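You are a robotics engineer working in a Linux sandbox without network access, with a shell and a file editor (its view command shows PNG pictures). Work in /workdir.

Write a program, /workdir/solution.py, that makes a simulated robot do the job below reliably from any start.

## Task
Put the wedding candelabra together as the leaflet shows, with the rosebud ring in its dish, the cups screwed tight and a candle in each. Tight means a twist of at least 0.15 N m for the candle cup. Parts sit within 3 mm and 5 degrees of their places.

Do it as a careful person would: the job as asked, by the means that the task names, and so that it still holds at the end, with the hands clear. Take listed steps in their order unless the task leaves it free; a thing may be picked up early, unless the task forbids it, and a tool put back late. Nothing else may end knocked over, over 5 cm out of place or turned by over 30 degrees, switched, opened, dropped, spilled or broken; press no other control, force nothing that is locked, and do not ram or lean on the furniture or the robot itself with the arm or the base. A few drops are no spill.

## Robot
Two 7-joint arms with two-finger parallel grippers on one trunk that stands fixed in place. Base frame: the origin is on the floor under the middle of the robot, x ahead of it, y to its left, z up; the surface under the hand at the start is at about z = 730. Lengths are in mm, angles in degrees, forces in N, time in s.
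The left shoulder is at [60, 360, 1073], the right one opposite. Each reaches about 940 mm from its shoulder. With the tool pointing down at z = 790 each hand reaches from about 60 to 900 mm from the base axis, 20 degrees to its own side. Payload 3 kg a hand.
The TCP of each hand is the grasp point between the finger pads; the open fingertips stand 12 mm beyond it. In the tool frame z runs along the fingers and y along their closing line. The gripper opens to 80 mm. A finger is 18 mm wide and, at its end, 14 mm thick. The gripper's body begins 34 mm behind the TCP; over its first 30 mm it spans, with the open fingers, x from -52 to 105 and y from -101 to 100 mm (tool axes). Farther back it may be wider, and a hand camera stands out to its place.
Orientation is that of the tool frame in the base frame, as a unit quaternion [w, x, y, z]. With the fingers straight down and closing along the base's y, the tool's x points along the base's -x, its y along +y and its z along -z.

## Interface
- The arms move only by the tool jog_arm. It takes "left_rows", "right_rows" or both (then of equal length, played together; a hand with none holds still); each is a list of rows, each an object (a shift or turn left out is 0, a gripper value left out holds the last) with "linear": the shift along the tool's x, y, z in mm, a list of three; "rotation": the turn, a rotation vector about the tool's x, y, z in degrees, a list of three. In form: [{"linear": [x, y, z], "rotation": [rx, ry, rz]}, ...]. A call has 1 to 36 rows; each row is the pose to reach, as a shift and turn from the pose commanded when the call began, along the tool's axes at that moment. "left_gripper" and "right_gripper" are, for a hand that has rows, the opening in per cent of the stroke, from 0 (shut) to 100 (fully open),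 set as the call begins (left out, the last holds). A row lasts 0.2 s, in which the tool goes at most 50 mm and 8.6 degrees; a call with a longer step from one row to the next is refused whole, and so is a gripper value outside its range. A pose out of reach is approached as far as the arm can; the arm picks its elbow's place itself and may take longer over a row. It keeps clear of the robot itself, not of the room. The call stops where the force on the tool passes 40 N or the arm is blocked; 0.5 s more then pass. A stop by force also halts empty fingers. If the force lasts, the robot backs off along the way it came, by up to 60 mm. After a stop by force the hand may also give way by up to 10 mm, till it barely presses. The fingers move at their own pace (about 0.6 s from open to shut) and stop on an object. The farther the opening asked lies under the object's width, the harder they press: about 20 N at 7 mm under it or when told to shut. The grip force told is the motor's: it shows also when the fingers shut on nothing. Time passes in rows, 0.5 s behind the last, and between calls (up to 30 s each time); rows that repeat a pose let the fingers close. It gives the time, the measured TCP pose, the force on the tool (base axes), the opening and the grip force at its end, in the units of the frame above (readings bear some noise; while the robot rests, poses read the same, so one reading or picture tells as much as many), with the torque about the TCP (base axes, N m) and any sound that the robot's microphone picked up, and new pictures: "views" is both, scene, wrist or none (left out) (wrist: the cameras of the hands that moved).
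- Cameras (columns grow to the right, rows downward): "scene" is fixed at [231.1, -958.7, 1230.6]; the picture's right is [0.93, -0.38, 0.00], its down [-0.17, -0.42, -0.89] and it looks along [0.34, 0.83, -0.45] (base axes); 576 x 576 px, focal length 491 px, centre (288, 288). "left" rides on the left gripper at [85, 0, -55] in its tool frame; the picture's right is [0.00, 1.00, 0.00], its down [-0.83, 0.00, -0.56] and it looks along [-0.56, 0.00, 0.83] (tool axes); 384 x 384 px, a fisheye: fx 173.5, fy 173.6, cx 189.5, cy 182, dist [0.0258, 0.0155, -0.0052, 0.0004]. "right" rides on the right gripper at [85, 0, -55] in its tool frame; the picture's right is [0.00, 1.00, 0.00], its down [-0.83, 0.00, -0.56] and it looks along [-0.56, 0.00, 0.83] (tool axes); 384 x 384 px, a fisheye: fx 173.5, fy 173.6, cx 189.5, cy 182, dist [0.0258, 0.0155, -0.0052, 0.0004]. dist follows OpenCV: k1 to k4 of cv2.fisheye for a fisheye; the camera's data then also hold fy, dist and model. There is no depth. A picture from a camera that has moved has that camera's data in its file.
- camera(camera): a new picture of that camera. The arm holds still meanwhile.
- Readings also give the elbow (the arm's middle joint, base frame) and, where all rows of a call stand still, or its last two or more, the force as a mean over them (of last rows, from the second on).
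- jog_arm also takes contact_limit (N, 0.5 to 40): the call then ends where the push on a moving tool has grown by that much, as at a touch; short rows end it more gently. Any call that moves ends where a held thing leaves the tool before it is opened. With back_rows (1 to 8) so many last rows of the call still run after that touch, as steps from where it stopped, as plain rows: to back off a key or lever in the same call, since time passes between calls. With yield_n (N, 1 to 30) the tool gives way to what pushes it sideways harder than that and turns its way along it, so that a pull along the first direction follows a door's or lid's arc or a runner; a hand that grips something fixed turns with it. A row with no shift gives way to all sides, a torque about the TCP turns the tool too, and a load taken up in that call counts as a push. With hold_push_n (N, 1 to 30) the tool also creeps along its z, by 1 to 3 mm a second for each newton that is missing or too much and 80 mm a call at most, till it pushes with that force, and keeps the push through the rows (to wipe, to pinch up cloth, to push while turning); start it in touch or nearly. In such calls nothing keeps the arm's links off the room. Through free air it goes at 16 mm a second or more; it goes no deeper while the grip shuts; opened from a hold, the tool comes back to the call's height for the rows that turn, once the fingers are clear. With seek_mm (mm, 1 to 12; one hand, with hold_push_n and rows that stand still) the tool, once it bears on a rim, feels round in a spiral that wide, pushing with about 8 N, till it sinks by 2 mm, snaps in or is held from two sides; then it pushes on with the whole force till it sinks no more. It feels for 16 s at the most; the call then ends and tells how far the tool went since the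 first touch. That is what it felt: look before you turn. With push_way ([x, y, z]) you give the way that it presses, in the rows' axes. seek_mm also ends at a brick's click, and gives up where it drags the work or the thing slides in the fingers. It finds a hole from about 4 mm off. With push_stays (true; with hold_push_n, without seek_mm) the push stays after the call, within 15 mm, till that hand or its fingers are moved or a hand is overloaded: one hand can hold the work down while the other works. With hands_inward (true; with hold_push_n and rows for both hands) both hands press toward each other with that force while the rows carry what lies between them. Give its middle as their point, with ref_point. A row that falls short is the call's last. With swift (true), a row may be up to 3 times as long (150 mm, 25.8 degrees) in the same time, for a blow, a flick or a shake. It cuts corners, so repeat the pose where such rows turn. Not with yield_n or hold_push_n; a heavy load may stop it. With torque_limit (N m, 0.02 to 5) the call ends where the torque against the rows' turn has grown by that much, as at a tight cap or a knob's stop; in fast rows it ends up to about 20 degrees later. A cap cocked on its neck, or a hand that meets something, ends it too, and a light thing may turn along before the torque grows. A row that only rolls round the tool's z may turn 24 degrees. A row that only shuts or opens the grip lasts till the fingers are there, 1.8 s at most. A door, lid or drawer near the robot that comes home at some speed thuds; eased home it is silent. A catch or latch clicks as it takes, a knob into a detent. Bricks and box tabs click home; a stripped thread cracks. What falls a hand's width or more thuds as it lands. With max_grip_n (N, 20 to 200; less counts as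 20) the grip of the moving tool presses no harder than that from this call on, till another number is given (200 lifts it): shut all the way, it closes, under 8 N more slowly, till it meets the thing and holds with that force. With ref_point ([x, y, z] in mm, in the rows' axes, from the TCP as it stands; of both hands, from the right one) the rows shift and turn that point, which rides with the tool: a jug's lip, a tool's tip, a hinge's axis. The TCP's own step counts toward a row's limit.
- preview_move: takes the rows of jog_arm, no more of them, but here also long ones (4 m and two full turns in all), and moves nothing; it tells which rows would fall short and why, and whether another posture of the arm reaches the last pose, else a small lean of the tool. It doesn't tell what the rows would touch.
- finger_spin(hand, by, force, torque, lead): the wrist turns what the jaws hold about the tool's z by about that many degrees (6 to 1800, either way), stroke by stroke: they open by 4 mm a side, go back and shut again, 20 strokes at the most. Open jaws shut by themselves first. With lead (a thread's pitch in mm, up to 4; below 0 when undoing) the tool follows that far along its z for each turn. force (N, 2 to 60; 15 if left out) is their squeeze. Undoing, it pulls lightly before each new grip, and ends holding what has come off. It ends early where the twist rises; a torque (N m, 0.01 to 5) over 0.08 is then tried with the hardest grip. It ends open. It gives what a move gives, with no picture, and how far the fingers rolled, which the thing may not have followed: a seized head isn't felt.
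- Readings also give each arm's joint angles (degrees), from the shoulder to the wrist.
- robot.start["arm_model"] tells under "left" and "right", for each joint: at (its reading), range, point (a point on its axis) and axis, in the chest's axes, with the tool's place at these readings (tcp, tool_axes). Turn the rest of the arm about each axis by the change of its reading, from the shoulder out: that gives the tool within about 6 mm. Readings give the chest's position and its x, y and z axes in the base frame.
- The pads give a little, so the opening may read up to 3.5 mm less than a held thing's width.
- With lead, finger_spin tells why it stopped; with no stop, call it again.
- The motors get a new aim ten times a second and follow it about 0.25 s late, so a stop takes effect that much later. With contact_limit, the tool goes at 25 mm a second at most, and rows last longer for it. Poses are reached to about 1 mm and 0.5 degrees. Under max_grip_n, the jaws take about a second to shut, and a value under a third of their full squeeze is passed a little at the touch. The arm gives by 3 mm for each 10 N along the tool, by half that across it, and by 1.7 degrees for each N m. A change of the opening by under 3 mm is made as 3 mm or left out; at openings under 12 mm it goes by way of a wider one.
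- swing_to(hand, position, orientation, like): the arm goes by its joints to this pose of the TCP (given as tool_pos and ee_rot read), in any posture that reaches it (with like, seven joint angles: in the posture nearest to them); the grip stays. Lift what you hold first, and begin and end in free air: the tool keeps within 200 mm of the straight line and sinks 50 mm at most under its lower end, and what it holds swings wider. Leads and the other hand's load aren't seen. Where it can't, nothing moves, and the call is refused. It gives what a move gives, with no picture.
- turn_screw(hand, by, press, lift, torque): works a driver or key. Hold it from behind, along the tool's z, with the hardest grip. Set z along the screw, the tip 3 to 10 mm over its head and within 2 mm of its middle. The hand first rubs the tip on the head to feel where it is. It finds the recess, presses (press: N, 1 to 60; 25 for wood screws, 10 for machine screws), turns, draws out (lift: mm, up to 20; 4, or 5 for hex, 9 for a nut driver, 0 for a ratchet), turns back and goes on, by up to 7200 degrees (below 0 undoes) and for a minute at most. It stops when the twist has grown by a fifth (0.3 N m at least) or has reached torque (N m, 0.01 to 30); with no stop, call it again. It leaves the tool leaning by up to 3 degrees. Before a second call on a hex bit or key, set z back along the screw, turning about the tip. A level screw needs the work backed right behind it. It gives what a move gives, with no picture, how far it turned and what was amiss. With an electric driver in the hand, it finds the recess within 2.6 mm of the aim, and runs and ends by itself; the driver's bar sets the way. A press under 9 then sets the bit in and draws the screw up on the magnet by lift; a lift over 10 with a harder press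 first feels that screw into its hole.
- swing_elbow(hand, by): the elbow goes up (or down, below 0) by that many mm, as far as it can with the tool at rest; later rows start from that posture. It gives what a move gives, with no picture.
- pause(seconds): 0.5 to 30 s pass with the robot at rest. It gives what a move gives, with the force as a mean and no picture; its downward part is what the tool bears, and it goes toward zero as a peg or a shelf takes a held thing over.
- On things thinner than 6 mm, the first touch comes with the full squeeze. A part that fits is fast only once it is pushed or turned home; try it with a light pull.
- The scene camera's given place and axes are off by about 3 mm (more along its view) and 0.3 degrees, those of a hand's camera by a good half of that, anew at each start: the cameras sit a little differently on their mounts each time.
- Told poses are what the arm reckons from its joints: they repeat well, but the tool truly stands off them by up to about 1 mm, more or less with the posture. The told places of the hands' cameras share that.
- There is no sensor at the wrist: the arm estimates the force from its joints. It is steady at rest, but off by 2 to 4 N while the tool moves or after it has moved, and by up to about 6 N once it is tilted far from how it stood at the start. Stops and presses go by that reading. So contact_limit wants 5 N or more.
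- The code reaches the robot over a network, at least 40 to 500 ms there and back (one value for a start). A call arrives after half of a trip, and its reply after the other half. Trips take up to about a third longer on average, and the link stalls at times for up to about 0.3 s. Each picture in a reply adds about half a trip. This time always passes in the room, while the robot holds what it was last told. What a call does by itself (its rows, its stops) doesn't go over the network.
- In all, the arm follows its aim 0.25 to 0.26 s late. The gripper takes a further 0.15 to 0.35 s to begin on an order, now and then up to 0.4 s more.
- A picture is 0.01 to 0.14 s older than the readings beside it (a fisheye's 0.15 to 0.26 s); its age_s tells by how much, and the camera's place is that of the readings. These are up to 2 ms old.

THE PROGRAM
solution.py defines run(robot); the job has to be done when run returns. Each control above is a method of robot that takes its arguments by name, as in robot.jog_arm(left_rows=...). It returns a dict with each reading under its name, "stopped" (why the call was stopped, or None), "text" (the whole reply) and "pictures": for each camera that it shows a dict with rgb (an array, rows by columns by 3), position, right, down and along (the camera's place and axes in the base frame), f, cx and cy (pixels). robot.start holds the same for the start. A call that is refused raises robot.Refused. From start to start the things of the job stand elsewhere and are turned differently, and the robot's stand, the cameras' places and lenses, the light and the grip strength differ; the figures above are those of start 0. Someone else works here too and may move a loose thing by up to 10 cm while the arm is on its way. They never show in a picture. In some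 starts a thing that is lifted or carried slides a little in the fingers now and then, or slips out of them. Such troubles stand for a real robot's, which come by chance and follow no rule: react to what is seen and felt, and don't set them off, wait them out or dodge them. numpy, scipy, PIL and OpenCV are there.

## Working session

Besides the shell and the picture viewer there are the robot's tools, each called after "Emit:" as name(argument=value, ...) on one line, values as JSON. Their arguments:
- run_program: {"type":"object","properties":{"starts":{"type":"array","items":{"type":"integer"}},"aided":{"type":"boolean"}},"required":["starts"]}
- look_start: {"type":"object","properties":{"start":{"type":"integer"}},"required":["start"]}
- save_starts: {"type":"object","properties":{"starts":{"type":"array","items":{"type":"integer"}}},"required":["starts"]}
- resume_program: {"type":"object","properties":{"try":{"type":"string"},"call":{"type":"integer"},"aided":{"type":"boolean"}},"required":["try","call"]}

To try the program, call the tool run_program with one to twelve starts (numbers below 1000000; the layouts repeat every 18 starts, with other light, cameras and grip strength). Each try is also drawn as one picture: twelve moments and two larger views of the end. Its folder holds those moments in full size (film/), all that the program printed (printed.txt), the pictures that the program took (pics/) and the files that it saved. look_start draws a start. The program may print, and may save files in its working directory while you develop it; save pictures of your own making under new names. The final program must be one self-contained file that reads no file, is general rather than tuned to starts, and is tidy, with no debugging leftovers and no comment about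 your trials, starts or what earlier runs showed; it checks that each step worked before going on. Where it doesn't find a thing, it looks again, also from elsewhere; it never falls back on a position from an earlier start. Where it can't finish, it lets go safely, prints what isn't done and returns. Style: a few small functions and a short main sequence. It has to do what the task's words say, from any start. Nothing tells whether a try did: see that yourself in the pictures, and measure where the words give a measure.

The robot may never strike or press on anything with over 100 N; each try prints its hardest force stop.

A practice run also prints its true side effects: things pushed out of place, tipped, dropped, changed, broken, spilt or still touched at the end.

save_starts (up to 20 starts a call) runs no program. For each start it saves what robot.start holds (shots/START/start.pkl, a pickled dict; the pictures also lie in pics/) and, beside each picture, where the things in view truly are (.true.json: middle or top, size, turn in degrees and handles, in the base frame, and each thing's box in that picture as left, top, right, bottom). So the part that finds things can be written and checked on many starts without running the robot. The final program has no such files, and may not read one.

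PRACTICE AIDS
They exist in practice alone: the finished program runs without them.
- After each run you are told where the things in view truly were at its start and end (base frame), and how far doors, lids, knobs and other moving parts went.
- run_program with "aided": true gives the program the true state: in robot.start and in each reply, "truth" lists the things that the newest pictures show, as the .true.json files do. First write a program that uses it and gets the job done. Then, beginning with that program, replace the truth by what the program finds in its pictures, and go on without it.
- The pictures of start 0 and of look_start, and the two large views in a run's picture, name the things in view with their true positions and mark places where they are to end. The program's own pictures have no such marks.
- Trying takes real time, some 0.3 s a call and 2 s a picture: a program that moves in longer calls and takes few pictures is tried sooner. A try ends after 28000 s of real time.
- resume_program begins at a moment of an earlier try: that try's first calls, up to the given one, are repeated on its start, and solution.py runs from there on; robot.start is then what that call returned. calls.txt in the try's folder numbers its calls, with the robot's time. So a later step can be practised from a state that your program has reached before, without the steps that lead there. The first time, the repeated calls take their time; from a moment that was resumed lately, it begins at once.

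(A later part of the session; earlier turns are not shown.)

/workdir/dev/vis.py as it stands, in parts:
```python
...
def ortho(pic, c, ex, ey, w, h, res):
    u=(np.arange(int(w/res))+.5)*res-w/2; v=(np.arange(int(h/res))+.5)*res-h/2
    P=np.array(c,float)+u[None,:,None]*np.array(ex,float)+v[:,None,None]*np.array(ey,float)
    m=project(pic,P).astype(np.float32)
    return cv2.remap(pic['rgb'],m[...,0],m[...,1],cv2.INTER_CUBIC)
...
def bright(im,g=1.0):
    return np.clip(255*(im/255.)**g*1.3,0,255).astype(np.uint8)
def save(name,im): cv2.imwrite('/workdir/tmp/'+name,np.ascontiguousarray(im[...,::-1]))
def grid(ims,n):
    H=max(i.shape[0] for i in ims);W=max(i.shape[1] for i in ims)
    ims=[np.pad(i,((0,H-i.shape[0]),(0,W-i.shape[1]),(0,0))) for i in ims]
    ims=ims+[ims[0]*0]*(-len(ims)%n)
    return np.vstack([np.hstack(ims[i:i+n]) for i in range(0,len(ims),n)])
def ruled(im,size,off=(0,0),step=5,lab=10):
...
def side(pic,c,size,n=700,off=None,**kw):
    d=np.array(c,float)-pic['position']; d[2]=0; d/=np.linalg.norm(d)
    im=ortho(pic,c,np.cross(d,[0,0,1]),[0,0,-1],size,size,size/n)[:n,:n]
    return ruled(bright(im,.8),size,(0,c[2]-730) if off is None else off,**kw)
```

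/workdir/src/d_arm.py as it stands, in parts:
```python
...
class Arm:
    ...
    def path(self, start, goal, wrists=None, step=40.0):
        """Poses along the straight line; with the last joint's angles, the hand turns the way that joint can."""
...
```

Emit:
run_program(starts=[0,10,11,12,13,14,15,16,17], aided=true)

```text
start 0: the program ran to its end; ended at 57 s after 40 calls; force stops 0; side effects: none; picture: runs/018_start0/film.png
truly, at the start (base frame, mm): candelabra foot middle [436.0, -96.0, 789.0], turned -65.0 degrees; flower dish middle [634.0, 91.0, 738.0], turned -15.0 degrees; rosebud ring middle [740.0, -102.0, 742.0], turned 15.0 degrees; column sleeve middle [793.0, 179.0, 757.0], turned 163.0 degrees; candelabra arm bar middle [632.0, -409.0, 745.0], turned -4.0 degrees; drip pan middle [598.0, -222.0, 736.0], turned 60.0 degrees; taper candle middle [704.0, -204.0, 793.0], turned -94.0 degrees; drip pan middle [930.0, -388.0, 736.0], turned 155.0 degrees; taper candle middle [699.0, -269.0, 793.0], turned -94.0 degrees; drip pan middle [561.0, -512.0, 736.0], turned 44.0 degrees; taper candle middle [695.0, -334.0, 793.0], turned -94.0 degrees; candle cup middle [436.0, -304.0, 744.0], turned 159.0 degrees; candle cup middle [657.0, -488.0, 744.0], turned 37.0 degrees; candle cup middle [577.0, -32.0, 744.0], turned -108.0 degrees; leaflet middle [911.0, -103.0, 863.0], turned -89.0 degrees; candle rack middle [699.0, -269.0, 747.0], turned -94.0 degrees
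truly, at the end (base frame, mm): candelabra foot middle [436.0, -96.0, 789.0], turned -65.0 degrees; flower dish middle [634.0, 91.0, 738.0], turned -15.0 degrees; rosebud ring middle [740.0, -102.0, 742.0], turned 15.0 degrees; column sleeve middle [793.0, 179.0, 757.0], turned 163.0 degrees; candelabra arm bar middle [632.0, -409.0, 745.0], turned -4.0 degrees; drip pan middle [598.0, -222.0, 736.0], turned 60.0 degrees; taper candle middle [704.0, -204.0, 793.0], turned -94.0 degrees; drip pan middle [930.0, -388.0, 736.0], turned 155.0 degrees; taper candle middle [699.0, -269.0, 793.0], turned -94.0 degrees; drip pan middle [561.0, -512.0, 736.0], turned 44.0 degrees; taper candle middle [695.0, -334.0, 793.0], turned -94.0 degrees; candle cup middle [436.0, -304.0, 744.0], turned 159.0 degrees; candle cup middle [657.0, -488.0, 744.0], turned 37.0 degrees; candle cup middle [577.0, -32.0, 744.0], turned -108.0 degrees; purple potted plant middle [560.0, 480.0, 766.0], turned -90.0 degrees; pink potted plant middle [560.0, 402.0, 766.0], turned -90.0 degrees
True
True

start 10: the program ran to its end; ended at 62 s after 40 calls; force stops 0; side effects: none; picture: runs/018_start10/film.png
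truly, at the start (base frame, mm): candelabra foot middle [730.0, -21.0, 789.0], turned -178.0 degrees; flower dish middle [726.0, 142.0, 738.0], turned -53.0 degrees; rosebud ring middle [830.0, 318.0, 742.0], turned 175.0 degrees; column sleeve middle [670.0, 307.0, 757.0], turned -18.0 degrees; candelabra arm bar middle [756.0, -425.0, 745.0], turned -177.0 degrees; drip pan middle [518.0, 37.0, 736.0], turned -7.0 degrees; taper candle middle [780.0, -161.0, 793.0], turned -70.0 degrees; drip pan middle [662.0, -200.0, 736.0], turned 35.0 degrees; taper candle middle [802.0, -222.0, 793.0], turned -70.0 degrees; drip pan middle [489.0, -92.0, 736.0], turned -12.0 degrees; taper candle middle [824.0, -284.0, 793.0], turned -70.0 degrees; candle cup middle [590.0, 103.0, 744.0], turned -107.0 degrees; candle cup middle [664.0, -303.0, 744.0], turned 25.0 degrees; candle cup middle [853.0, -16.0, 744.0], turned -14.0 degrees; tealight holder middle [520.0, -650.0, 741.0], turned -90.0 degrees; yellow potted plant middle [660.0, 424.0, 766.0], turned -90.0 degrees
truly, at the end (base frame, mm): candelabra foot middle [730.0, -21.0, 789.0], turned -178.0 degrees; flower dish middle [726.0, 142.0, 738.0], turned -53.0 degrees; rosebud ring middle [830.0, 318.0, 742.0], turned 175.0 degrees; column sleeve middle [670.0, 307.0, 757.0], turned -18.0 degrees; candelabra arm bar middle [756.0, -425.0, 745.0], turned -177.0 degrees; drip pan middle [518.0, 37.0, 736.0], turned -7.0 degrees; taper candle middle [780.0, -161.0, 793.0], turned -70.0 degrees; drip pan middle [662.0, -200.0, 736.0], turned 35.0 degrees; taper candle middle [802.0, -222.0, 793.0], turned -70.0 degrees; drip pan middle [489.0, -92.0, 736.0], turned -12.0 degrees; taper candle middle [824.0, -284.0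, 793.0], turned -70.0 degrees; candle cup middle [590.0, 103.0, 744.0], turned -107.0 degrees; candle cup middle [664.0, -303.0, 744.0], turned 25.0 degrees; candle cup middle [853.0, -16.0, 744.0], turned -14.0 degrees; tealight holder middle [520.0, -650.0, 741.0], turned -90.0 degrees; pink potted plant middle [660.0, 502.0, 766.0], turned -90.0 degrees
True
right 400 -100 True None [ 25.   5.   5. 126.  10.  67.  24.] [-18.   8.  48. 126.   5.  66.  28.]
right 790 -520 True None [ -14.   22.    2.  110.   -8.   28. -165.] [ -58.   34.   51.  108.  -47.   37. -141.]
right 790 -320 True None [  11.   21.   -6.  112.  -14.   30. -143.] [ -39.   32.   51.  108.  -51.   42. -120.]
right 790 -100 True None [  32.   31.   -8.   95.  -15.   41. -125.] [ -13.   42.   48.   91.  -56.   56. -104.]
True

start 11: the program ran to its end; ended at 67 s after 40 calls; force stops 0; side effects: none; picture: runs/018_start11/film.png
truly, at the start (base frame, mm): candelabra foot middle [526.0, -103.0, 789.0], turned 179.0 degrees; flower dish middle [584.0, 125.0, 738.0], turned 109.0 degrees; rosebud ring middle [714.0, 125.0, 742.0], turned 1.0 degrees; column sleeve middle [660.0, 316.0, 757.0], turned 77.0 degrees; candelabra arm bar middle [706.0, -499.0, 745.0], turned -10.0 degrees; drip pan middle [466.0, 85.0, 736.0], turned -174.0 degrees; taper candle middle [692.0, -216.0, 793.0], turned -82.0 degrees; drip pan middle [746.0, -102.0, 736.0], turned -98.0 degrees; taper candle middle [701.0, -280.0, 793.0], turned -82.0 degrees; drip pan middle [373.0, -314.0, 736.0], turned 19.0 degrees; taper candle middle [711.0, -344.0, 793.0], turned -82.0 degrees; candle cup middle [652.0, -63.0, 744.0], turned 17.0 degrees; candle cup middle [570.0, -268.0, 744.0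], turned 123.0 degrees; candle cup middle [680.0, 3.0, 744.0], turned 74.0 degrees; candle rack middle [701.0, -280.0, 747.0], turned -82.0 degrees; yellow potted plant middle [560.0, 374.0, 766.0], turned -90.0 degrees
truly, at the end (base frame, mm): candelabra foot middle [526.0, -103.0, 789.0], turned 179.0 degrees; flower dish middle [584.0, 125.0, 738.0], turned 109.0 degrees; rosebud ring middle [714.0, 125.0, 742.0], turned 1.0 degrees; column sleeve middle [660.0, 316.0, 757.0], turned 77.0 degrees; candelabra arm bar middle [706.0, -499.0, 745.0], turned -10.0 degrees; drip pan middle [466.0, 85.0, 736.0], turned -174.0 degrees; taper candle middle [692.0, -216.0, 793.0], turned -82.0 degrees; drip pan middle [746.0, -102.0, 736.0], turned -98.0 degrees; taper candle middle [701.0, -280.0, 793.0], turned -82.0 degrees; drip pan middle [373.0, -314.0, 736.0], turned 19.0 degrees; taper candle middle [711.0, -344.0, 793.0], turned -82.0 degrees; candle cup middle [652.0, -63.0, 744.0], turned 17.0 degrees; candle cup middle [570.0, -268.0, 744.0], turned 123.0 degrees; candle cup middle [680.0, 3.0, 744.0], turned 74.0 degrees; pink potted plant middle [560.0, 452.0, 766.0], turned -90.0 degrees; purple potted plant middle [560.0, 530.0, 766.0], turned -90.0 degrees
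True
True

start 12: the program ran to its end; ended at 58 s after 40 calls; force stops 0; side effects: none; picture: runs/018_start12/film.png
truly, at the start (base frame, mm): candelabra foot middle [661.0, -24.0, 789.0], turned 88.0 degrees; flower dish middle [490.0, 218.0, 738.0], turned -89.0 degrees; rosebud ring middle [630.0, 274.0, 742.0], turned -30.0 degrees; column sleeve middle [565.0, 92.0, 757.0], turned -54.0 degrees; candelabra arm bar middle [723.0, -392.0, 745.0], turned 5.0 degrees; drip pan middle [641.0, 139.0, 736.0], turned -21.0 degrees; taper candle middle [802.0, -130.0, 793.0], turned -91.0 degrees; drip pan middle [530.0, -19.0, 736.0], turned -180.0 degrees; taper candle middle [802.0, -195.0, 793.0], turned -91.0 degrees; drip pan middle [476.0, -277.0, 736.0], turned 46.0 degrees; taper candle middle [801.0, -260.0, 793.0], turned -91.0 degrees; candle cup middle [567.0, -173.0, 744.0], turned -107.0 degrees; candle cup middle [692.0, -122.0, 744.0], turned 177.0 degrees; candle cup middle [723.0, -241.0, 744.0], turned 7.0 degrees; yellow potted plant middle [610.0, 424.0, 766.0], turned -90.0 degrees; canopy pole middle [705.0, 440.0, 813.0], turned -90.0 degrees
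truly, at the end (base frame, mm): candelabra foot middle [661.0, -24.0, 789.0], turned 88.0 degrees; flower dish middle [490.0, 218.0, 738.0], turned -89.0 degrees; rosebud ring middle [630.0, 274.0, 742.0], turned -30.0 degrees; column sleeve middle [565.0, 92.0, 757.0], turned -54.0 degrees; candelabra arm bar middle [723.0, -392.0, 745.0], turned 5.0 degrees; drip pan middle [641.0, 139.0, 736.0], turned -21.0 degrees; taper candle middle [802.0, -130.0, 793.0], turned -91.0 degrees; drip pan middle [530.0, -19.0, 736.0], turned -180.0 degrees; taper candle middle [802.0, -195.0, 793.0], turned -91.0 degrees; drip pan middle [476.0, -277.0, 736.0], turned 46.0 degrees; taper candle middle [801.0, -260.0, 793.0], turned -91.0 degrees; candle cup middle [567.0, -173.0, 744.0], turned -107.0 degrees; candle cup middle [692.0, -122.0, 744.0], turned 177.0 degrees; candle cup middle [723.0, -241.0, 744.0], turned 7.0 degrees; tealight holder middle [470.0, -650.0, 741.0], turned -90.0 degrees; pink potted plant middle [610.0, 502.0, 766.0], turned -90.0 degrees
True
True

start 13: the program ran to its end; ended at 59 s after 40 calls; force stops 0; side effects: none; picture: runs/018_start13/film.png
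truly, at the start (base frame, mm): candelabra foot middle [560.0, -3.0, 789.0], turned 54.0 degrees; flower dish middle [640.0, 173.0, 738.0], turned 102.0 degrees; rosebud ring middle [786.0, 230.0, 742.0], turned -151.0 degrees; column sleeve middle [600.0, 294.0, 757.0], turned 41.0 degrees; candelabra arm bar middle [714.0, -384.0, 745.0], turned -178.0 degrees; drip pan middle [767.0, 114.0, 736.0], turned 137.0 degrees; taper candle middle [815.0, -122.0, 793.0], turned -87.0 degrees; drip pan middle [409.0, -147.0, 736.0], turned -63.0 degrees; taper candle middle [818.0, -187.0, 793.0], turned -87.0 degrees; drip pan middle [700.0, -121.0, 736.0], turned -130.0 degrees; taper candle middle [821.0, -252.0, 793.0], turned -87.0 degrees; candle cup middle [725.0, 15.0, 744.0], turned -97.0 degrees; candle cup middle [402.0, -16.0, 744.0], turned -125.0 degrees; candle cup middle [597.0, -300.0, 744.0], turned -167.0 degrees; yellow potted plant middle [610.0, 424.0, 766.0], turned -90.0 degrees; canopy pole middle [705.0, 440.0, 813.0], turned -90.0 degrees
truly, at the end (base frame, mm): candelabra foot middle [560.0, -3.0, 789.0], turned 54.0 degrees; flower dish middle [640.0, 173.0, 738.0], turned 102.0 degrees; rosebud ring middle [786.0, 230.0, 742.0], turned -151.0 degrees; column sleeve middle [600.0, 294.0, 757.0], turned 41.0 degrees; candelabra arm bar middle [714.0, -384.0, 745.0], turned -178.0 degrees; drip pan middle [767.0, 114.0, 736.0], turned 137.0 degrees; taper candle middle [815.0, -122.0, 793.0], turned -87.0 degrees; drip pan middle [409.0, -147.0, 736.0], turned -63.0 degrees; taper candle middle [818.0, -187.0, 793.0], turned -87.0 degrees; drip pan middle [700.0, -121.0, 736.0], turned -130.0 degrees; taper candle middle [821.0, -252.0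, 793.0], turned -87.0 degrees; candle cup middle [725.0, 15.0, 744.0], turned -97.0 degrees; candle cup middle [402.0, -16.0, 744.0], turned -125.0 degrees; candle cup middle [597.0, -300.0, 744.0], turned -167.0 degrees; tealight holder middle [470.0, -650.0, 741.0], turned -90.0 degrees; pink potted plant middle [610.0, 502.0, 766.0], turned -90.0 degrees
True
True

start 14: the program ran to its end; ended at 65 s after 40 calls; force stops 0; side effects: none; picture: runs/018_start14/film.png
truly, at the start (base frame, mm): candelabra foot middle [826.0, 78.0, 789.0], turned -171.0 degrees; flower dish middle [665.0, 98.0, 738.0], turned 16.0 degrees; rosebud ring middle [731.0, 334.0, 742.0], turned -11.0 degrees; column sleeve middle [601.0, 377.0, 757.0], turned -147.0 degrees; candelabra arm bar middle [580.0, -218.0, 745.0], turned 0.0 degrees; drip pan middle [622.0, 252.0, 736.0], turned -112.0 degrees; taper candle middle [766.0, -83.0, 793.0], turned -83.0 degrees; drip pan middle [493.0, -69.0, 736.0], turned 98.0 degrees; taper candle middle [773.0, -147.0, 793.0], turned -83.0 degrees; drip pan middle [592.0, -283.0, 736.0], turned -148.0 degrees; taper candle middle [781.0, -212.0, 793.0], turned -83.0 degrees; candle cup middle [669.0, -281.0, 744.0], turned -83.0 degrees; candle cup middle [560.0, 133.0, 744.0], turned -43.0 degrees; candle cup middle [528.0, 67.0, 744.0], turned -146.0 degrees; candle rack middle [773.0, -147.0, 747.0], turned -83.0 degrees; yellow potted plant middle [660.0, 474.0, 766.0], turned -90.0 degrees
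truly, at the end (base frame, mm): candelabra foot middle [826.0, 78.0, 789.0], turned -171.0 degrees; flower dish middle [665.0, 98.0, 738.0], turned 16.0 degrees; rosebud ring middle [731.0, 334.0, 742.0], turned -11.0 degrees; column sleeve middle [601.0, 377.0, 757.0], turned -147.0 degrees; candelabra arm bar middle [580.0, -218.0, 745.0], turned 0.0 degrees; drip pan middle [622.0, 252.0, 736.0], turned -112.0 degrees; taper candle middle [766.0, -83.0, 793.0], turned -83.0 degrees; drip pan middle [493.0, -69.0, 736.0], turned 98.0 degrees; taper candle middle [773.0, -147.0, 793.0], turned -83.0 degrees; drip pan middle [592.0, -283.0, 736.0], turned -148.0 degrees; taper candle middle [781.0, -212.0, 793.0], turned -83.0 degrees; candle cup middle [669.0, -281.0, 744.0], turned -83.0 degrees; candle cup middle [560.0, 133.0, 744.0], turned -43.0 degrees; candle cup middle [528.0, 67.0, 744.0], turned -146.0 degrees; tealight holder middle [520.0, -600.0, 741.0], turned -90.0 degrees; yellow potted plant middle [660.0, 474.0, 766.0], turned -90.0 degrees
True
True

start 15: the program ran to its end; ended at 72 s after 40 calls; force stops 0; side effects: none; picture: runs/018_start15/film.png
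truly, at the start (base frame, mm): candelabra foot middle [670.0, 3.0, 789.0], turned -1.0 degrees; flower dish middle [522.0, 236.0, 738.0], turned -138.0 degrees; rosebud ring middle [682.0, 220.0, 742.0], turned 49.0 degrees; column sleeve middle [789.0, 333.0, 757.0], turned -74.0 degrees; candelabra arm bar middle [720.0, -423.0, 745.0], turned 83.0 degrees; drip pan middle [812.0, 100.0, 736.0], turned -57.0 degrees; taper candle middle [764.0, -118.0, 793.0], turned -121.0 degrees; drip pan middle [591.0, -341.0, 736.0], turned -67.0 degrees; taper candle middle [731.0, -174.0, 793.0], turned -121.0 degrees; drip pan middle [882.0, -340.0, 736.0], turned 135.0 degrees; taper candle middle [698.0, -229.0, 793.0], turned -121.0 degrees; candle cup middle [500.0, -173.0, 744.0], turned 132.0 degrees; candle cup middle [445.0, 0.0, 744.0], turned -91.0 degrees; candle cup middle [805.0, -349.0, 744.0], turned 35.0 degrees; canopy pole middle [705.0, 440.0, 813.0], turned -90.0 degrees; candle rack middle [731.0, -174.0, 747.0], turned -121.0 degrees
truly, at the end (base frame, mm): candelabra foot middle [670.0, 3.0, 789.0], turned -1.0 degrees; flower dish middle [522.0, 236.0, 738.0], turned -138.0 degrees; rosebud ring middle [682.0, 220.0, 742.0], turned 49.0 degrees; column sleeve middle [789.0, 333.0, 757.0], turned -74.0 degrees; candelabra arm bar middle [720.0, -423.0, 745.0], turned 83.0 degrees; drip pan middle [812.0, 100.0, 736.0], turned -57.0 degrees; taper candle middle [764.0, -118.0, 793.0], turned -121.0 degrees; drip pan middle [591.0, -341.0, 736.0], turned -67.0 degrees; taper candle middle [731.0, -174.0, 793.0], turned -121.0 degrees; drip pan middle [882.0, -340.0, 736.0], turned 135.0 degrees; taper candle middle [698.0, -229.0, 793.0],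 turned -121.0 degrees; candle cup middle [500.0, -173.0, 744.0], turned 132.0 degrees; candle cup middle [445.0, 0.0, 744.0], turned -91.0 degrees; candle cup middle [805.0, -349.0, 744.0], turned 35.0 degrees; tealight holder middle [470.0, -650.0, 741.0], turned -90.0 degrees; pink potted plant middle [610.0, 502.0, 766.0], turned -90.0 degrees
True
True

start 16: the program ran to its end; ended at 59 s after 40 calls; force stops 0; side effects: none; picture: runs/018_start16/film.png
truly, at the start (base frame, mm): candelabra foot middle [691.0, -4.0, 789.0], turned -92.0 degrees; flower dish middle [540.0, 58.0, 738.0], turned -109.0 degrees; rosebud ring middle [824.0, 137.0, 742.0], turned -71.0 degrees; column sleeve middle [756.0, 237.0, 757.0], turned -69.0 degrees; candelabra arm bar middle [772.0, -331.0, 745.0], turned 84.0 degrees; drip pan middle [692.0, -169.0, 736.0], turned -78.0 degrees; taper candle middle [847.0, -192.0, 793.0], turned -85.0 degrees; drip pan middle [685.0, -248.0, 736.0], turned -22.0 degrees; taper candle middle [853.0, -257.0, 793.0], turned -85.0 degrees; drip pan middle [531.0, -77.0, 736.0], turned 19.0 degrees; taper candle middle [858.0, -321.0, 793.0], turned -85.0 degrees; candle cup middle [812.0, -108.0, 744.0], turned -68.0 degrees; candle cup middle [617.0, -342.0, 744.0], turned -36.0 degrees; candle cup middle [601.0, -271.0, 744.0], turned 30.0 degrees; canopy pole middle [755.0, 340.0, 813.0], turned -90.0 degrees; yellow potted plant middle [660.0, 324.0, 766.0], turned -90.0 degrees
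truly, at the end (base frame, mm): candelabra foot middle [691.0, -4.0, 789.0], turned -92.0 degrees; flower dish middle [540.0, 58.0, 738.0], turned -109.0 degrees; rosebud ring middle [824.0, 137.0, 742.0], turned -71.0 degrees; column sleeve middle [756.0, 237.0, 757.0], turned -69.0 degrees; candelabra arm bar middle [772.0, -331.0, 745.0], turned 84.0 degrees; drip pan middle [692.0, -169.0, 736.0], turned -78.0 degrees; taper candle middle [847.0, -192.0, 793.0], turned -85.0 degrees; drip pan middle [685.0, -248.0, 736.0], turned -22.0 degrees; taper candle middle [853.0, -257.0, 793.0], turned -85.0 degrees; drip pan middle [531.0, -77.0, 736.0], turned 19.0 degrees; taper candle middle [858.0, -321.0, 793.0], turned -85.0 degrees; candle cup middle [812.0, -108.0, 744.0], turned -68.0 degrees; candle cup middle [617.0, -342.0, 744.0], turned -36.0 degrees; candle cup middle [601.0, -271.0, 744.0], turned 30.0 degrees; purple potted plant middle [660.0, 480.0, 766.0], turned -90.0 degrees; pink potted plant middle [660.0, 402.0, 766.0], turned -90.0 degrees
True
True

start 17: the program ran to its end; ended at 54 s after 40 calls; force stops 0; side effects: none; picture: runs/018_start17/film.png
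truly, at the start (base frame, mm): candelabra foot middle [665.0, 85.0, 789.0], turned -93.0 degrees; flower dish middle [437.0, 200.0, 738.0], turned -38.0 degrees; rosebud ring middle [421.0, 364.0, 742.0], turned -158.0 degrees; column sleeve middle [640.0, 288.0, 757.0], turned -164.0 degrees; candelabra arm bar middle [863.0, -239.0, 745.0], turned -66.0 degrees; drip pan middle [590.0, -160.0, 736.0], turned -95.0 degrees; taper candle middle [710.0, -41.0, 793.0], turned -87.0 degrees; drip pan middle [458.0, 42.0, 736.0], turned 27.0 degrees; taper candle middle [713.0, -106.0, 793.0], turned -87.0 degrees; drip pan middle [504.0, -66.0, 736.0], turned 64.0 degrees; taper candle middle [716.0, -171.0, 793.0], turned -87.0 degrees; candle cup middle [588.0, -94.0, 744.0], turned -66.0 degrees; candle cup middle [708.0, -341.0, 744.0], turned 121.0 degrees; candle cup middle [574.0, -226.0, 744.0], turned 168.0 degrees; candle rack middle [713.0, -106.0, 747.0], turned -87.0 degrees; leaflet middle [870.0, 105.0, 863.0], turned -92.0 degrees
truly, at the end (base frame, mm): candelabra foot middle [665.0, 85.0, 789.0], turned -93.0 degrees; flower dish middle [437.0, 200.0, 738.0], turned -38.0 degrees; rosebud ring middle [421.0, 364.0, 742.0], turned -158.0 degrees; column sleeve middle [640.0, 288.0, 757.0], turned -164.0 degrees; candelabra arm bar middle [863.0, -239.0, 745.0], turned -66.0 degrees; drip pan middle [590.0, -160.0, 736.0], turned -95.0 degrees; taper candle middle [710.0, -41.0, 793.0], turned -87.0 degrees; drip pan middle [458.0, 42.0, 736.0], turned 27.0 degrees; taper candle middle [713.0, -106.0, 793.0], turned -87.0 degrees; drip pan middle [504.0, -66.0, 736.0], turned 64.0 degrees; taper candle middle [716.0, -171.0, 793.0], turned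 -87.0 degrees; candle cup middle [588.0, -94.0, 744.0], turned -66.0 degrees; candle cup middle [708.0, -341.0, 744.0], turned 121.0 degrees; candle cup middle [574.0, -226.0, 744.0], turned 168.0 degrees; tealight holder middle [420.0, -600.0, 741.0], turned -90.0 degrees; yellow potted plant middle [560.0, 474.0, 766.0], turned -90.0 degrees
True
True
```

```bash
cd /workdir && cat > tmp/t.py <<'E'
import sys; sys.path.insert(0,'dev')
from vis import *
S=pickle.load(open('runs/017_start9/shots.pkl','rb'))
save('a.png',grid([s['pic']['rgb'] for s in S if s['tag']=='survey'],5))
E
python3 tmp/t.py
```

```text
(no output)
```

View /workdir/tmp/a.png

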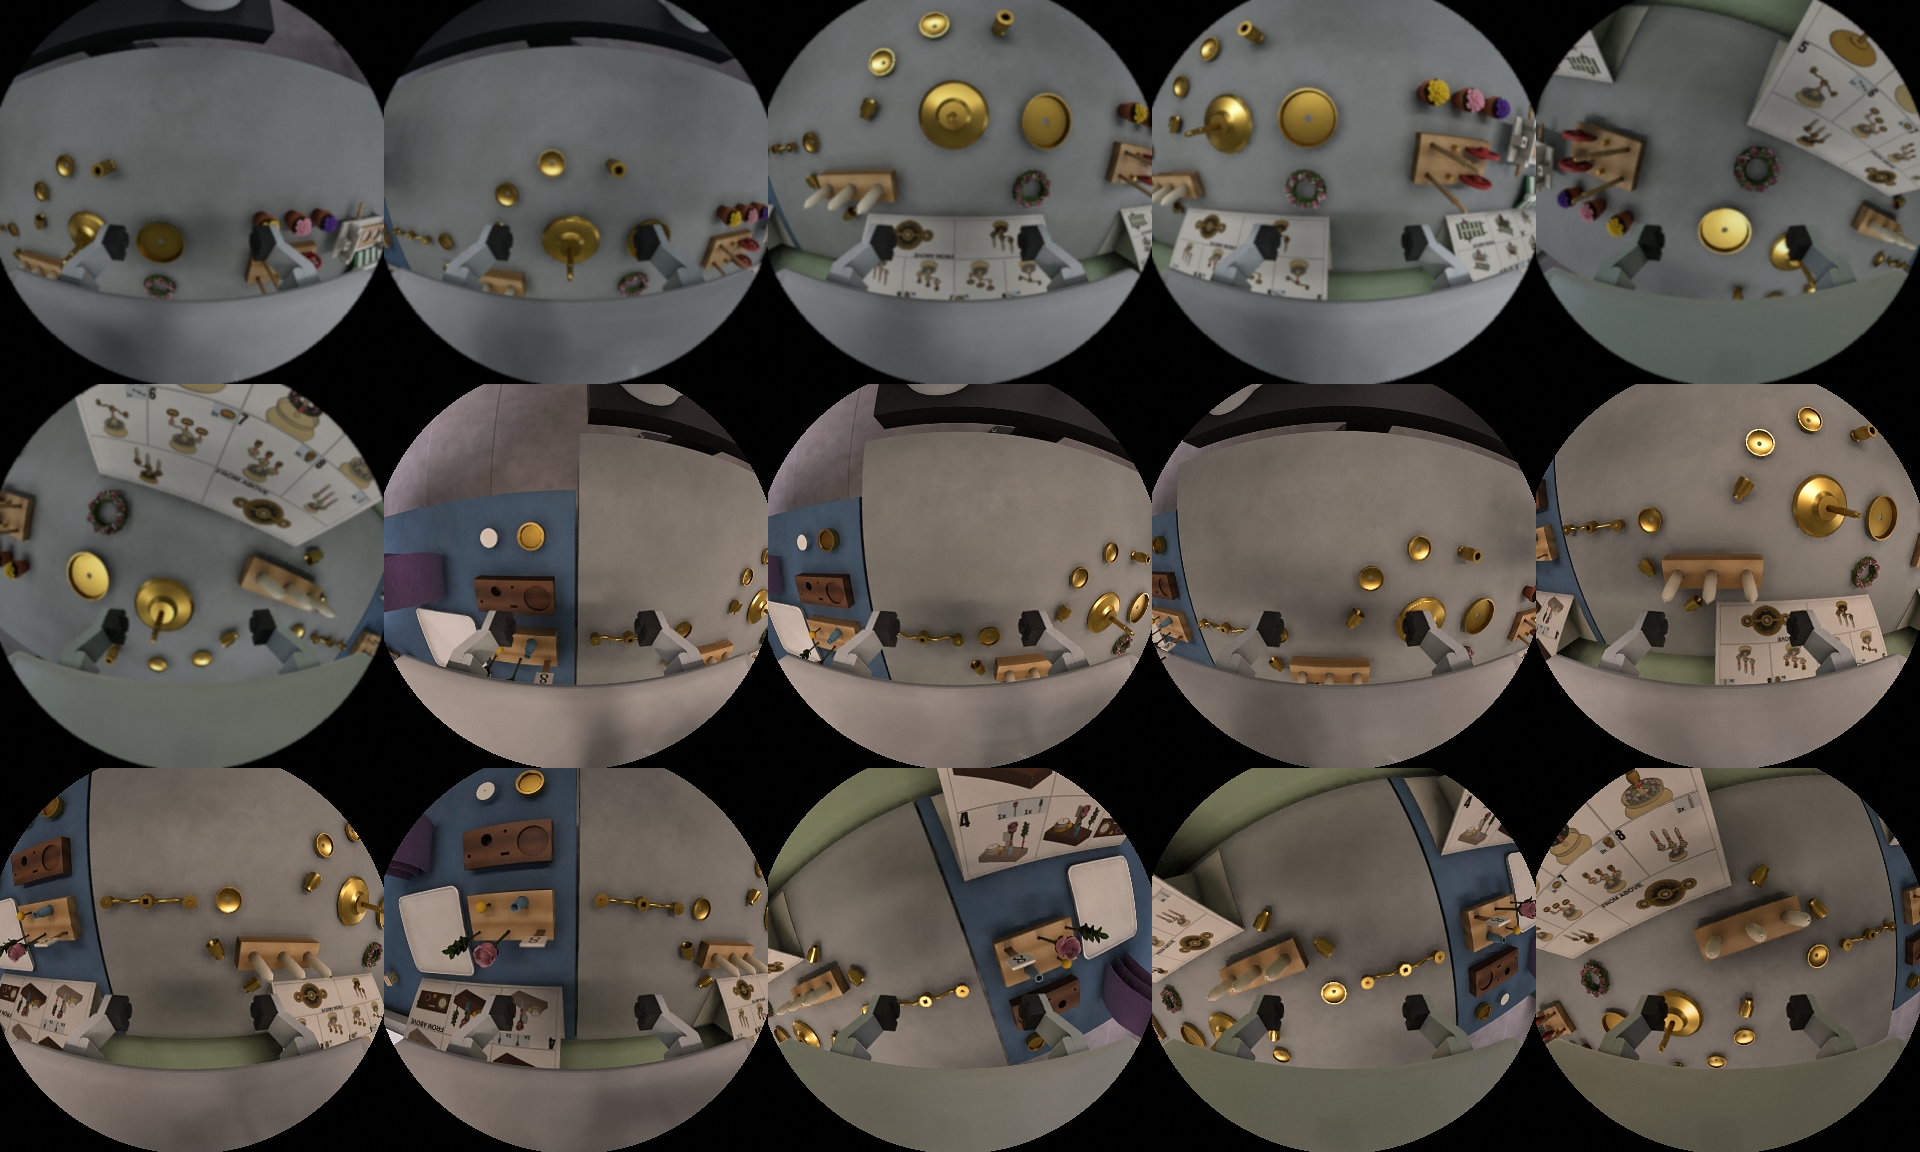

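```bash
cd /workdir && cat > dev/off.py <<'E'
import sys, pickle, glob, json, time
sys.path.insert(0,'/workdir'); sys.path.insert(0,'/workdir/dev')
import numpy as np, cv2
from vis import save, grid
np.set_printoptions(precision=2,suppress=True,linewidth=200)
def load(*names):
    g={}
    src=''.join(open(f'/workdir/src/{n}.py').read() for n in names)
    import types; m=types.ModuleType('sol'); sys.modules['sol']=m; exec(compile(src,'sol','exec'),m.__dict__); return m
def shots(s): return pickle.load(open(glob.glob(f'/workdir/runs/01[78]_start{s}/shots.pkl')[0],'rb'))
def truth(S):
    d={}
    for x in S:
        for t in x['truth']: d[(t['name'],tuple(int(round(c/6)) for c in t['centre']))]=t
    out=[]
    for t in d.values():
        if not any(u['name']==t['name'] and np.hypot(*(np.array(u['centre'])-t['centre'])[:2])<8 for u in out): out.append(t)
    return out
E
cat > src/c_view.py <<'E'

# ---------------------------------------------------------------- pictures

class View:
    """A hand camera's picture, with its colours taken relative to the table's grey."""

    def __init__(self, picture, lens_error):
        self.lens = picture
        self.axes = np.array([picture["right"], picture["down"], picture["along"]])
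        self.eye = picture["position"] + lens_error @ self.axes
        rgb = picture["rgb"].astype(np.float32) + 1
        some = rgb[30:230:3, 60:330:3].reshape(-1, 3)
        tint = np.log(some / some.mean(1, keepdims=True))
        grey = np.abs(tint).max(1) < max(0.16, np.percentile(np.abs(tint).max(1), 20))
        self.rgb = rgb / np.median(some[grey], 0)
        rows, columns = np.indices(rgb.shape[:2])
        across, below = columns - picture["cx"], rows - picture["cy"]
        self.open = (np.hypot(across, below) < 192) & (below < 112 - 0.0011 * across ** 2)

    def pixels(self, points):
        seen, lens = (points - self.eye) @ self.axes.T, self.lens
        radius = np.hypot(seen[..., 0], seen[..., 1]) + 1e-9
        theta = np.arctan2(radius, seen[..., 2])
        scale = theta * np.polyval([*lens["dist"][::-1], 1], theta ** 2) / radius
        return seen[..., :2] * scale[..., None] * [lens["f"], lens["fy"]] + [lens["cx"], lens["cy"]]

    def sample(self, image, points):
        """The image's values where these points show; 0 outside the picture."""
        where = self.pixels(points)
        return ndimage.map_coordinates(image, [where[..., 1], where[..., 0]], order=1, output=np.float32)

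    def bare(self):
        """Where the picture shows nothing but the table, and where any other plain background."""
        tone = np.log(cv2.GaussianBlur(self.rgb, (0, 0), 1.0) + 0.1)
        slope = np.hypot(cv2.Sobel(tone, -1, 1, 0), cv2.Sobel(tone, -1, 0, 1)).max(2) / 8
        red, green, blue = np.moveaxis(tone, 2, 0)
        plain = ndimage.binary_opening((slope < 0.028) & self.open, iterations=1)
        labels, count = ndimage.label(plain & (np.ptp(tone, axis=2) < 0.16))
        table = labels == 1 + np.argmax(np.bincount(labels.ravel(), minlength=count + 2)[1:])
        other = plain & ((blue - red > 0.3) | (green - np.maximum(red, blue) > 0.05) & (green - blue > 0.2))
        return ndimage.binary_dilation(table, iterations=2), ndimage.binary_dilation(other, iterations=2)
E
cat > tmp/t.py <<'E'
import sys; sys.path.insert(0,'dev')
from off import *
m=load('a_core','c_view')
ims=[]
for s,i in ((9,2),(9,5),(9,12),(9,14),(0,3),(0,13),(17,4),(17,14),(3,6),(15,13)):
    S=[x for x in shots(s) if x['tag']=='survey']
    v=m.View(S[i]['pic'],np.zeros(3)); t,o=v.bare()
    im=np.clip(v.rgb*130,0,255); im[t]=im[t]*[.6,1,.6]; im[o&~t]=im[o&~t]*[.5,.5,1.6]; im[~v.open]*=.5
    ims.append(np.clip(im,0,255).astype(np.uint8))
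save('a.png',grid(ims,5))
E
python3 tmp/t.py
```

```text
(no output)
```

View /workdir/tmp/a.png

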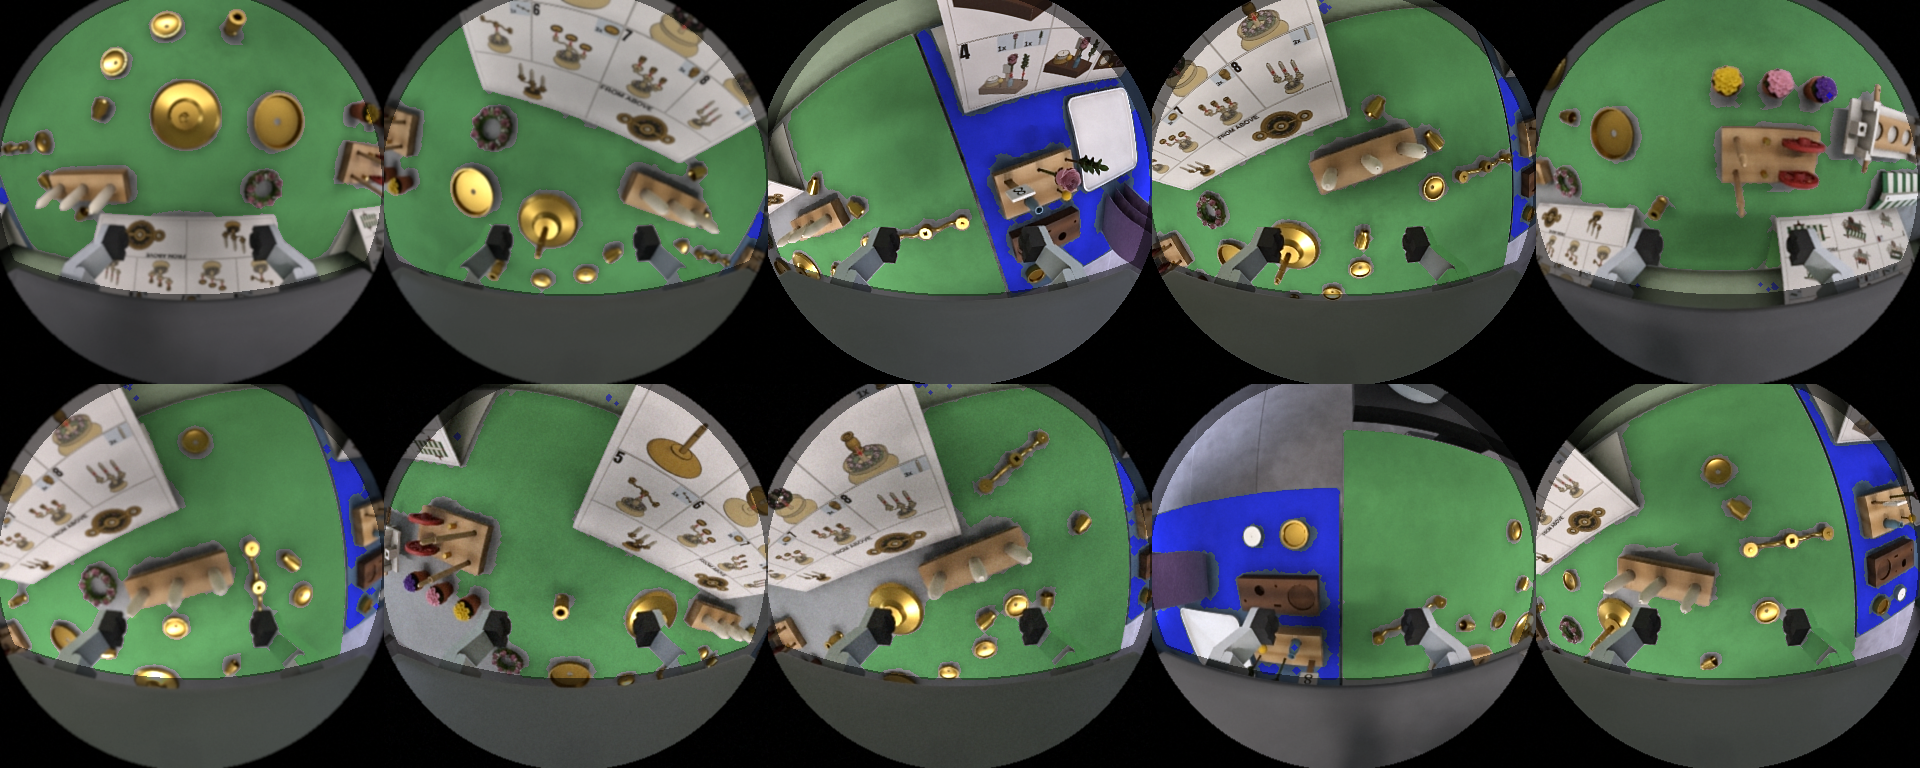

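```bash
cd /workdir && cat > tmp/t.py <<'E'
import sys; sys.path.insert(0,'dev')
from vis import *
import glob
from scipy.spatial.transform import Rotation as Rot
best={}
for f in sorted(glob.glob('runs/0[01]*_start0/shots.pkl')):
    if '018' in f: continue
    for i,s in enumerate(pickle.load(open(f,'rb'))):
        if s['cam']=='scene' or not s.get('truth'): continue
        for t in s['truth']:
            d=np.array(t['centre'])-s['pic']['position']; D=np.linalg.norm(d); el=np.degrees(np.arcsin(-d[2]/D))
            if D<200 and el<42 and any(k in t['name'] for k in('foot','sleeve','bar','dish')): best.setdefault(t['name'],[]).append((round(D),round(el),f[5:8],i,s['tag'],t['centre'][2]))
for k,v in best.items(): print(k,sorted(v)[:14])
E
python3 tmp/t.py
```

```text
candelabra foot [(113, 34, '002', 9, 'cup', 789.0), (136, 17, '003', 0, 'footside', 789.0), (136, 24, '014', 6, 'cup on', 789.0), (137, 18, '003', 1, 'footside', 789.0), (137, 24, '014', 7, 'cup free', 789.0), (144, 29, '014', 5, 'cup over', 789.0), (154, 19, '013', 5, 'bar end', 789.0), (167, 22, '013', 8, 'pan', 789.0), (170, 0, '003', 3, 'footside', 789.0), (170, 28, '012', 14, 'on', 789.0), (171, 7, '003', 2, 'footside', 789.0), (180, 36, '012', 0, 'bar', 789.0), (183, 35, '012', 13, 'over', 789.0), (191, 3, '013', 1, 'dish', 789.0)]
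candelabra arm bar [(101, 34, '011', 12, 'tell', 745.0), (101, 34, '011', 13, 'bar held', 905.0), (101, 34, '011', 15, 'on', 834.0), (102, 34, '011', 14, 'over', 870.0), (125, 5, '014', 6, 'cup on', 834.0), (125, 5, '014', 7, 'cup free', 834.0), (128, 11, '014', 5, 'cup over', 834.0), (146, 2, '013', 5, 'bar end', 834.0), (152, 41, '015', 7, 'spun', 834.0), (154, 41, '014', 9, 'find', 834.0), (154, 41, '014', 10, 'find', 834.0), (154, 41, '014', 11, 'find', 834.0), (154, 41, '014', 12, 'find', 834.0), (154, 41, '015', 8, 'spun', 834.0)]
flower dish [(105, 37, '006', 15, 'tell', 778.0), (106, 36, '006', 14, 'inner', 779.0), (106, 37, '006', 13, 'tell', 738.0), (117, 33, '006', 5, 'tell', 738.0), (118, 32, '006', 1, 'tell', 738.0), (121, 37, '006', 6, 'wall straight 60', 768.0), (122, 36, '006', 2, 'wall straight', 768.0), (122, 37, '006', 7, 'tell', 768.0), (123, 30, '006', 11, 'tell', 779.0), (123, 31, '006', 9, 'tell', 739.0), (123, 31, '006', 10, 'wall rolled', 779.0), (124, 38, '006', 3, 'tell', 765.0), (145, 31, '014', 6, 'cup on', 770.0), (146, 31, '014', 7, 'cup free', 770.0)]
column sleeve [(135, 23, '014', 6, 'cup on', 792.0), (136, 23, '014', 7, 'cup free', 792.0), (142, 28, '014', 5, 'cup over', 792.0), (153, 18, '013', 5, 'bar end', 792.0), (166, 21, '013', 8, 'pan', 792.0)]
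```

```bash
cd /workdir && cat > tmp/t.py <<'E'
import sys; sys.path.insert(0,'dev')
from vis import *
def g(r,i): return pickle.load(open(f'runs/{r}_start0/shots.pkl','rb'))[i]
def c(s,n): return [t for t in s['truth'] if n in t['name']][0]['centre']
ims=[]
s=g('003',0); ims.append(side(s['pic'],np.r_[c(s,'foot')[:2],780],150,640))
s=g('013',5); ims.append(side(s['pic'],np.r_[c(s,'foot')[:2],810],90,640))
s=g('013',5); ims.append(ruled(bright(ortho(s['pic'],[381,-50,834],[0,-1,0],[0,0,-1],110,110,110/640)[:640,:640],.8),110,(50,15)))
save('a.png',grid(ims,3))
E
python3 tmp/t.py
```

```text
(no output)
```

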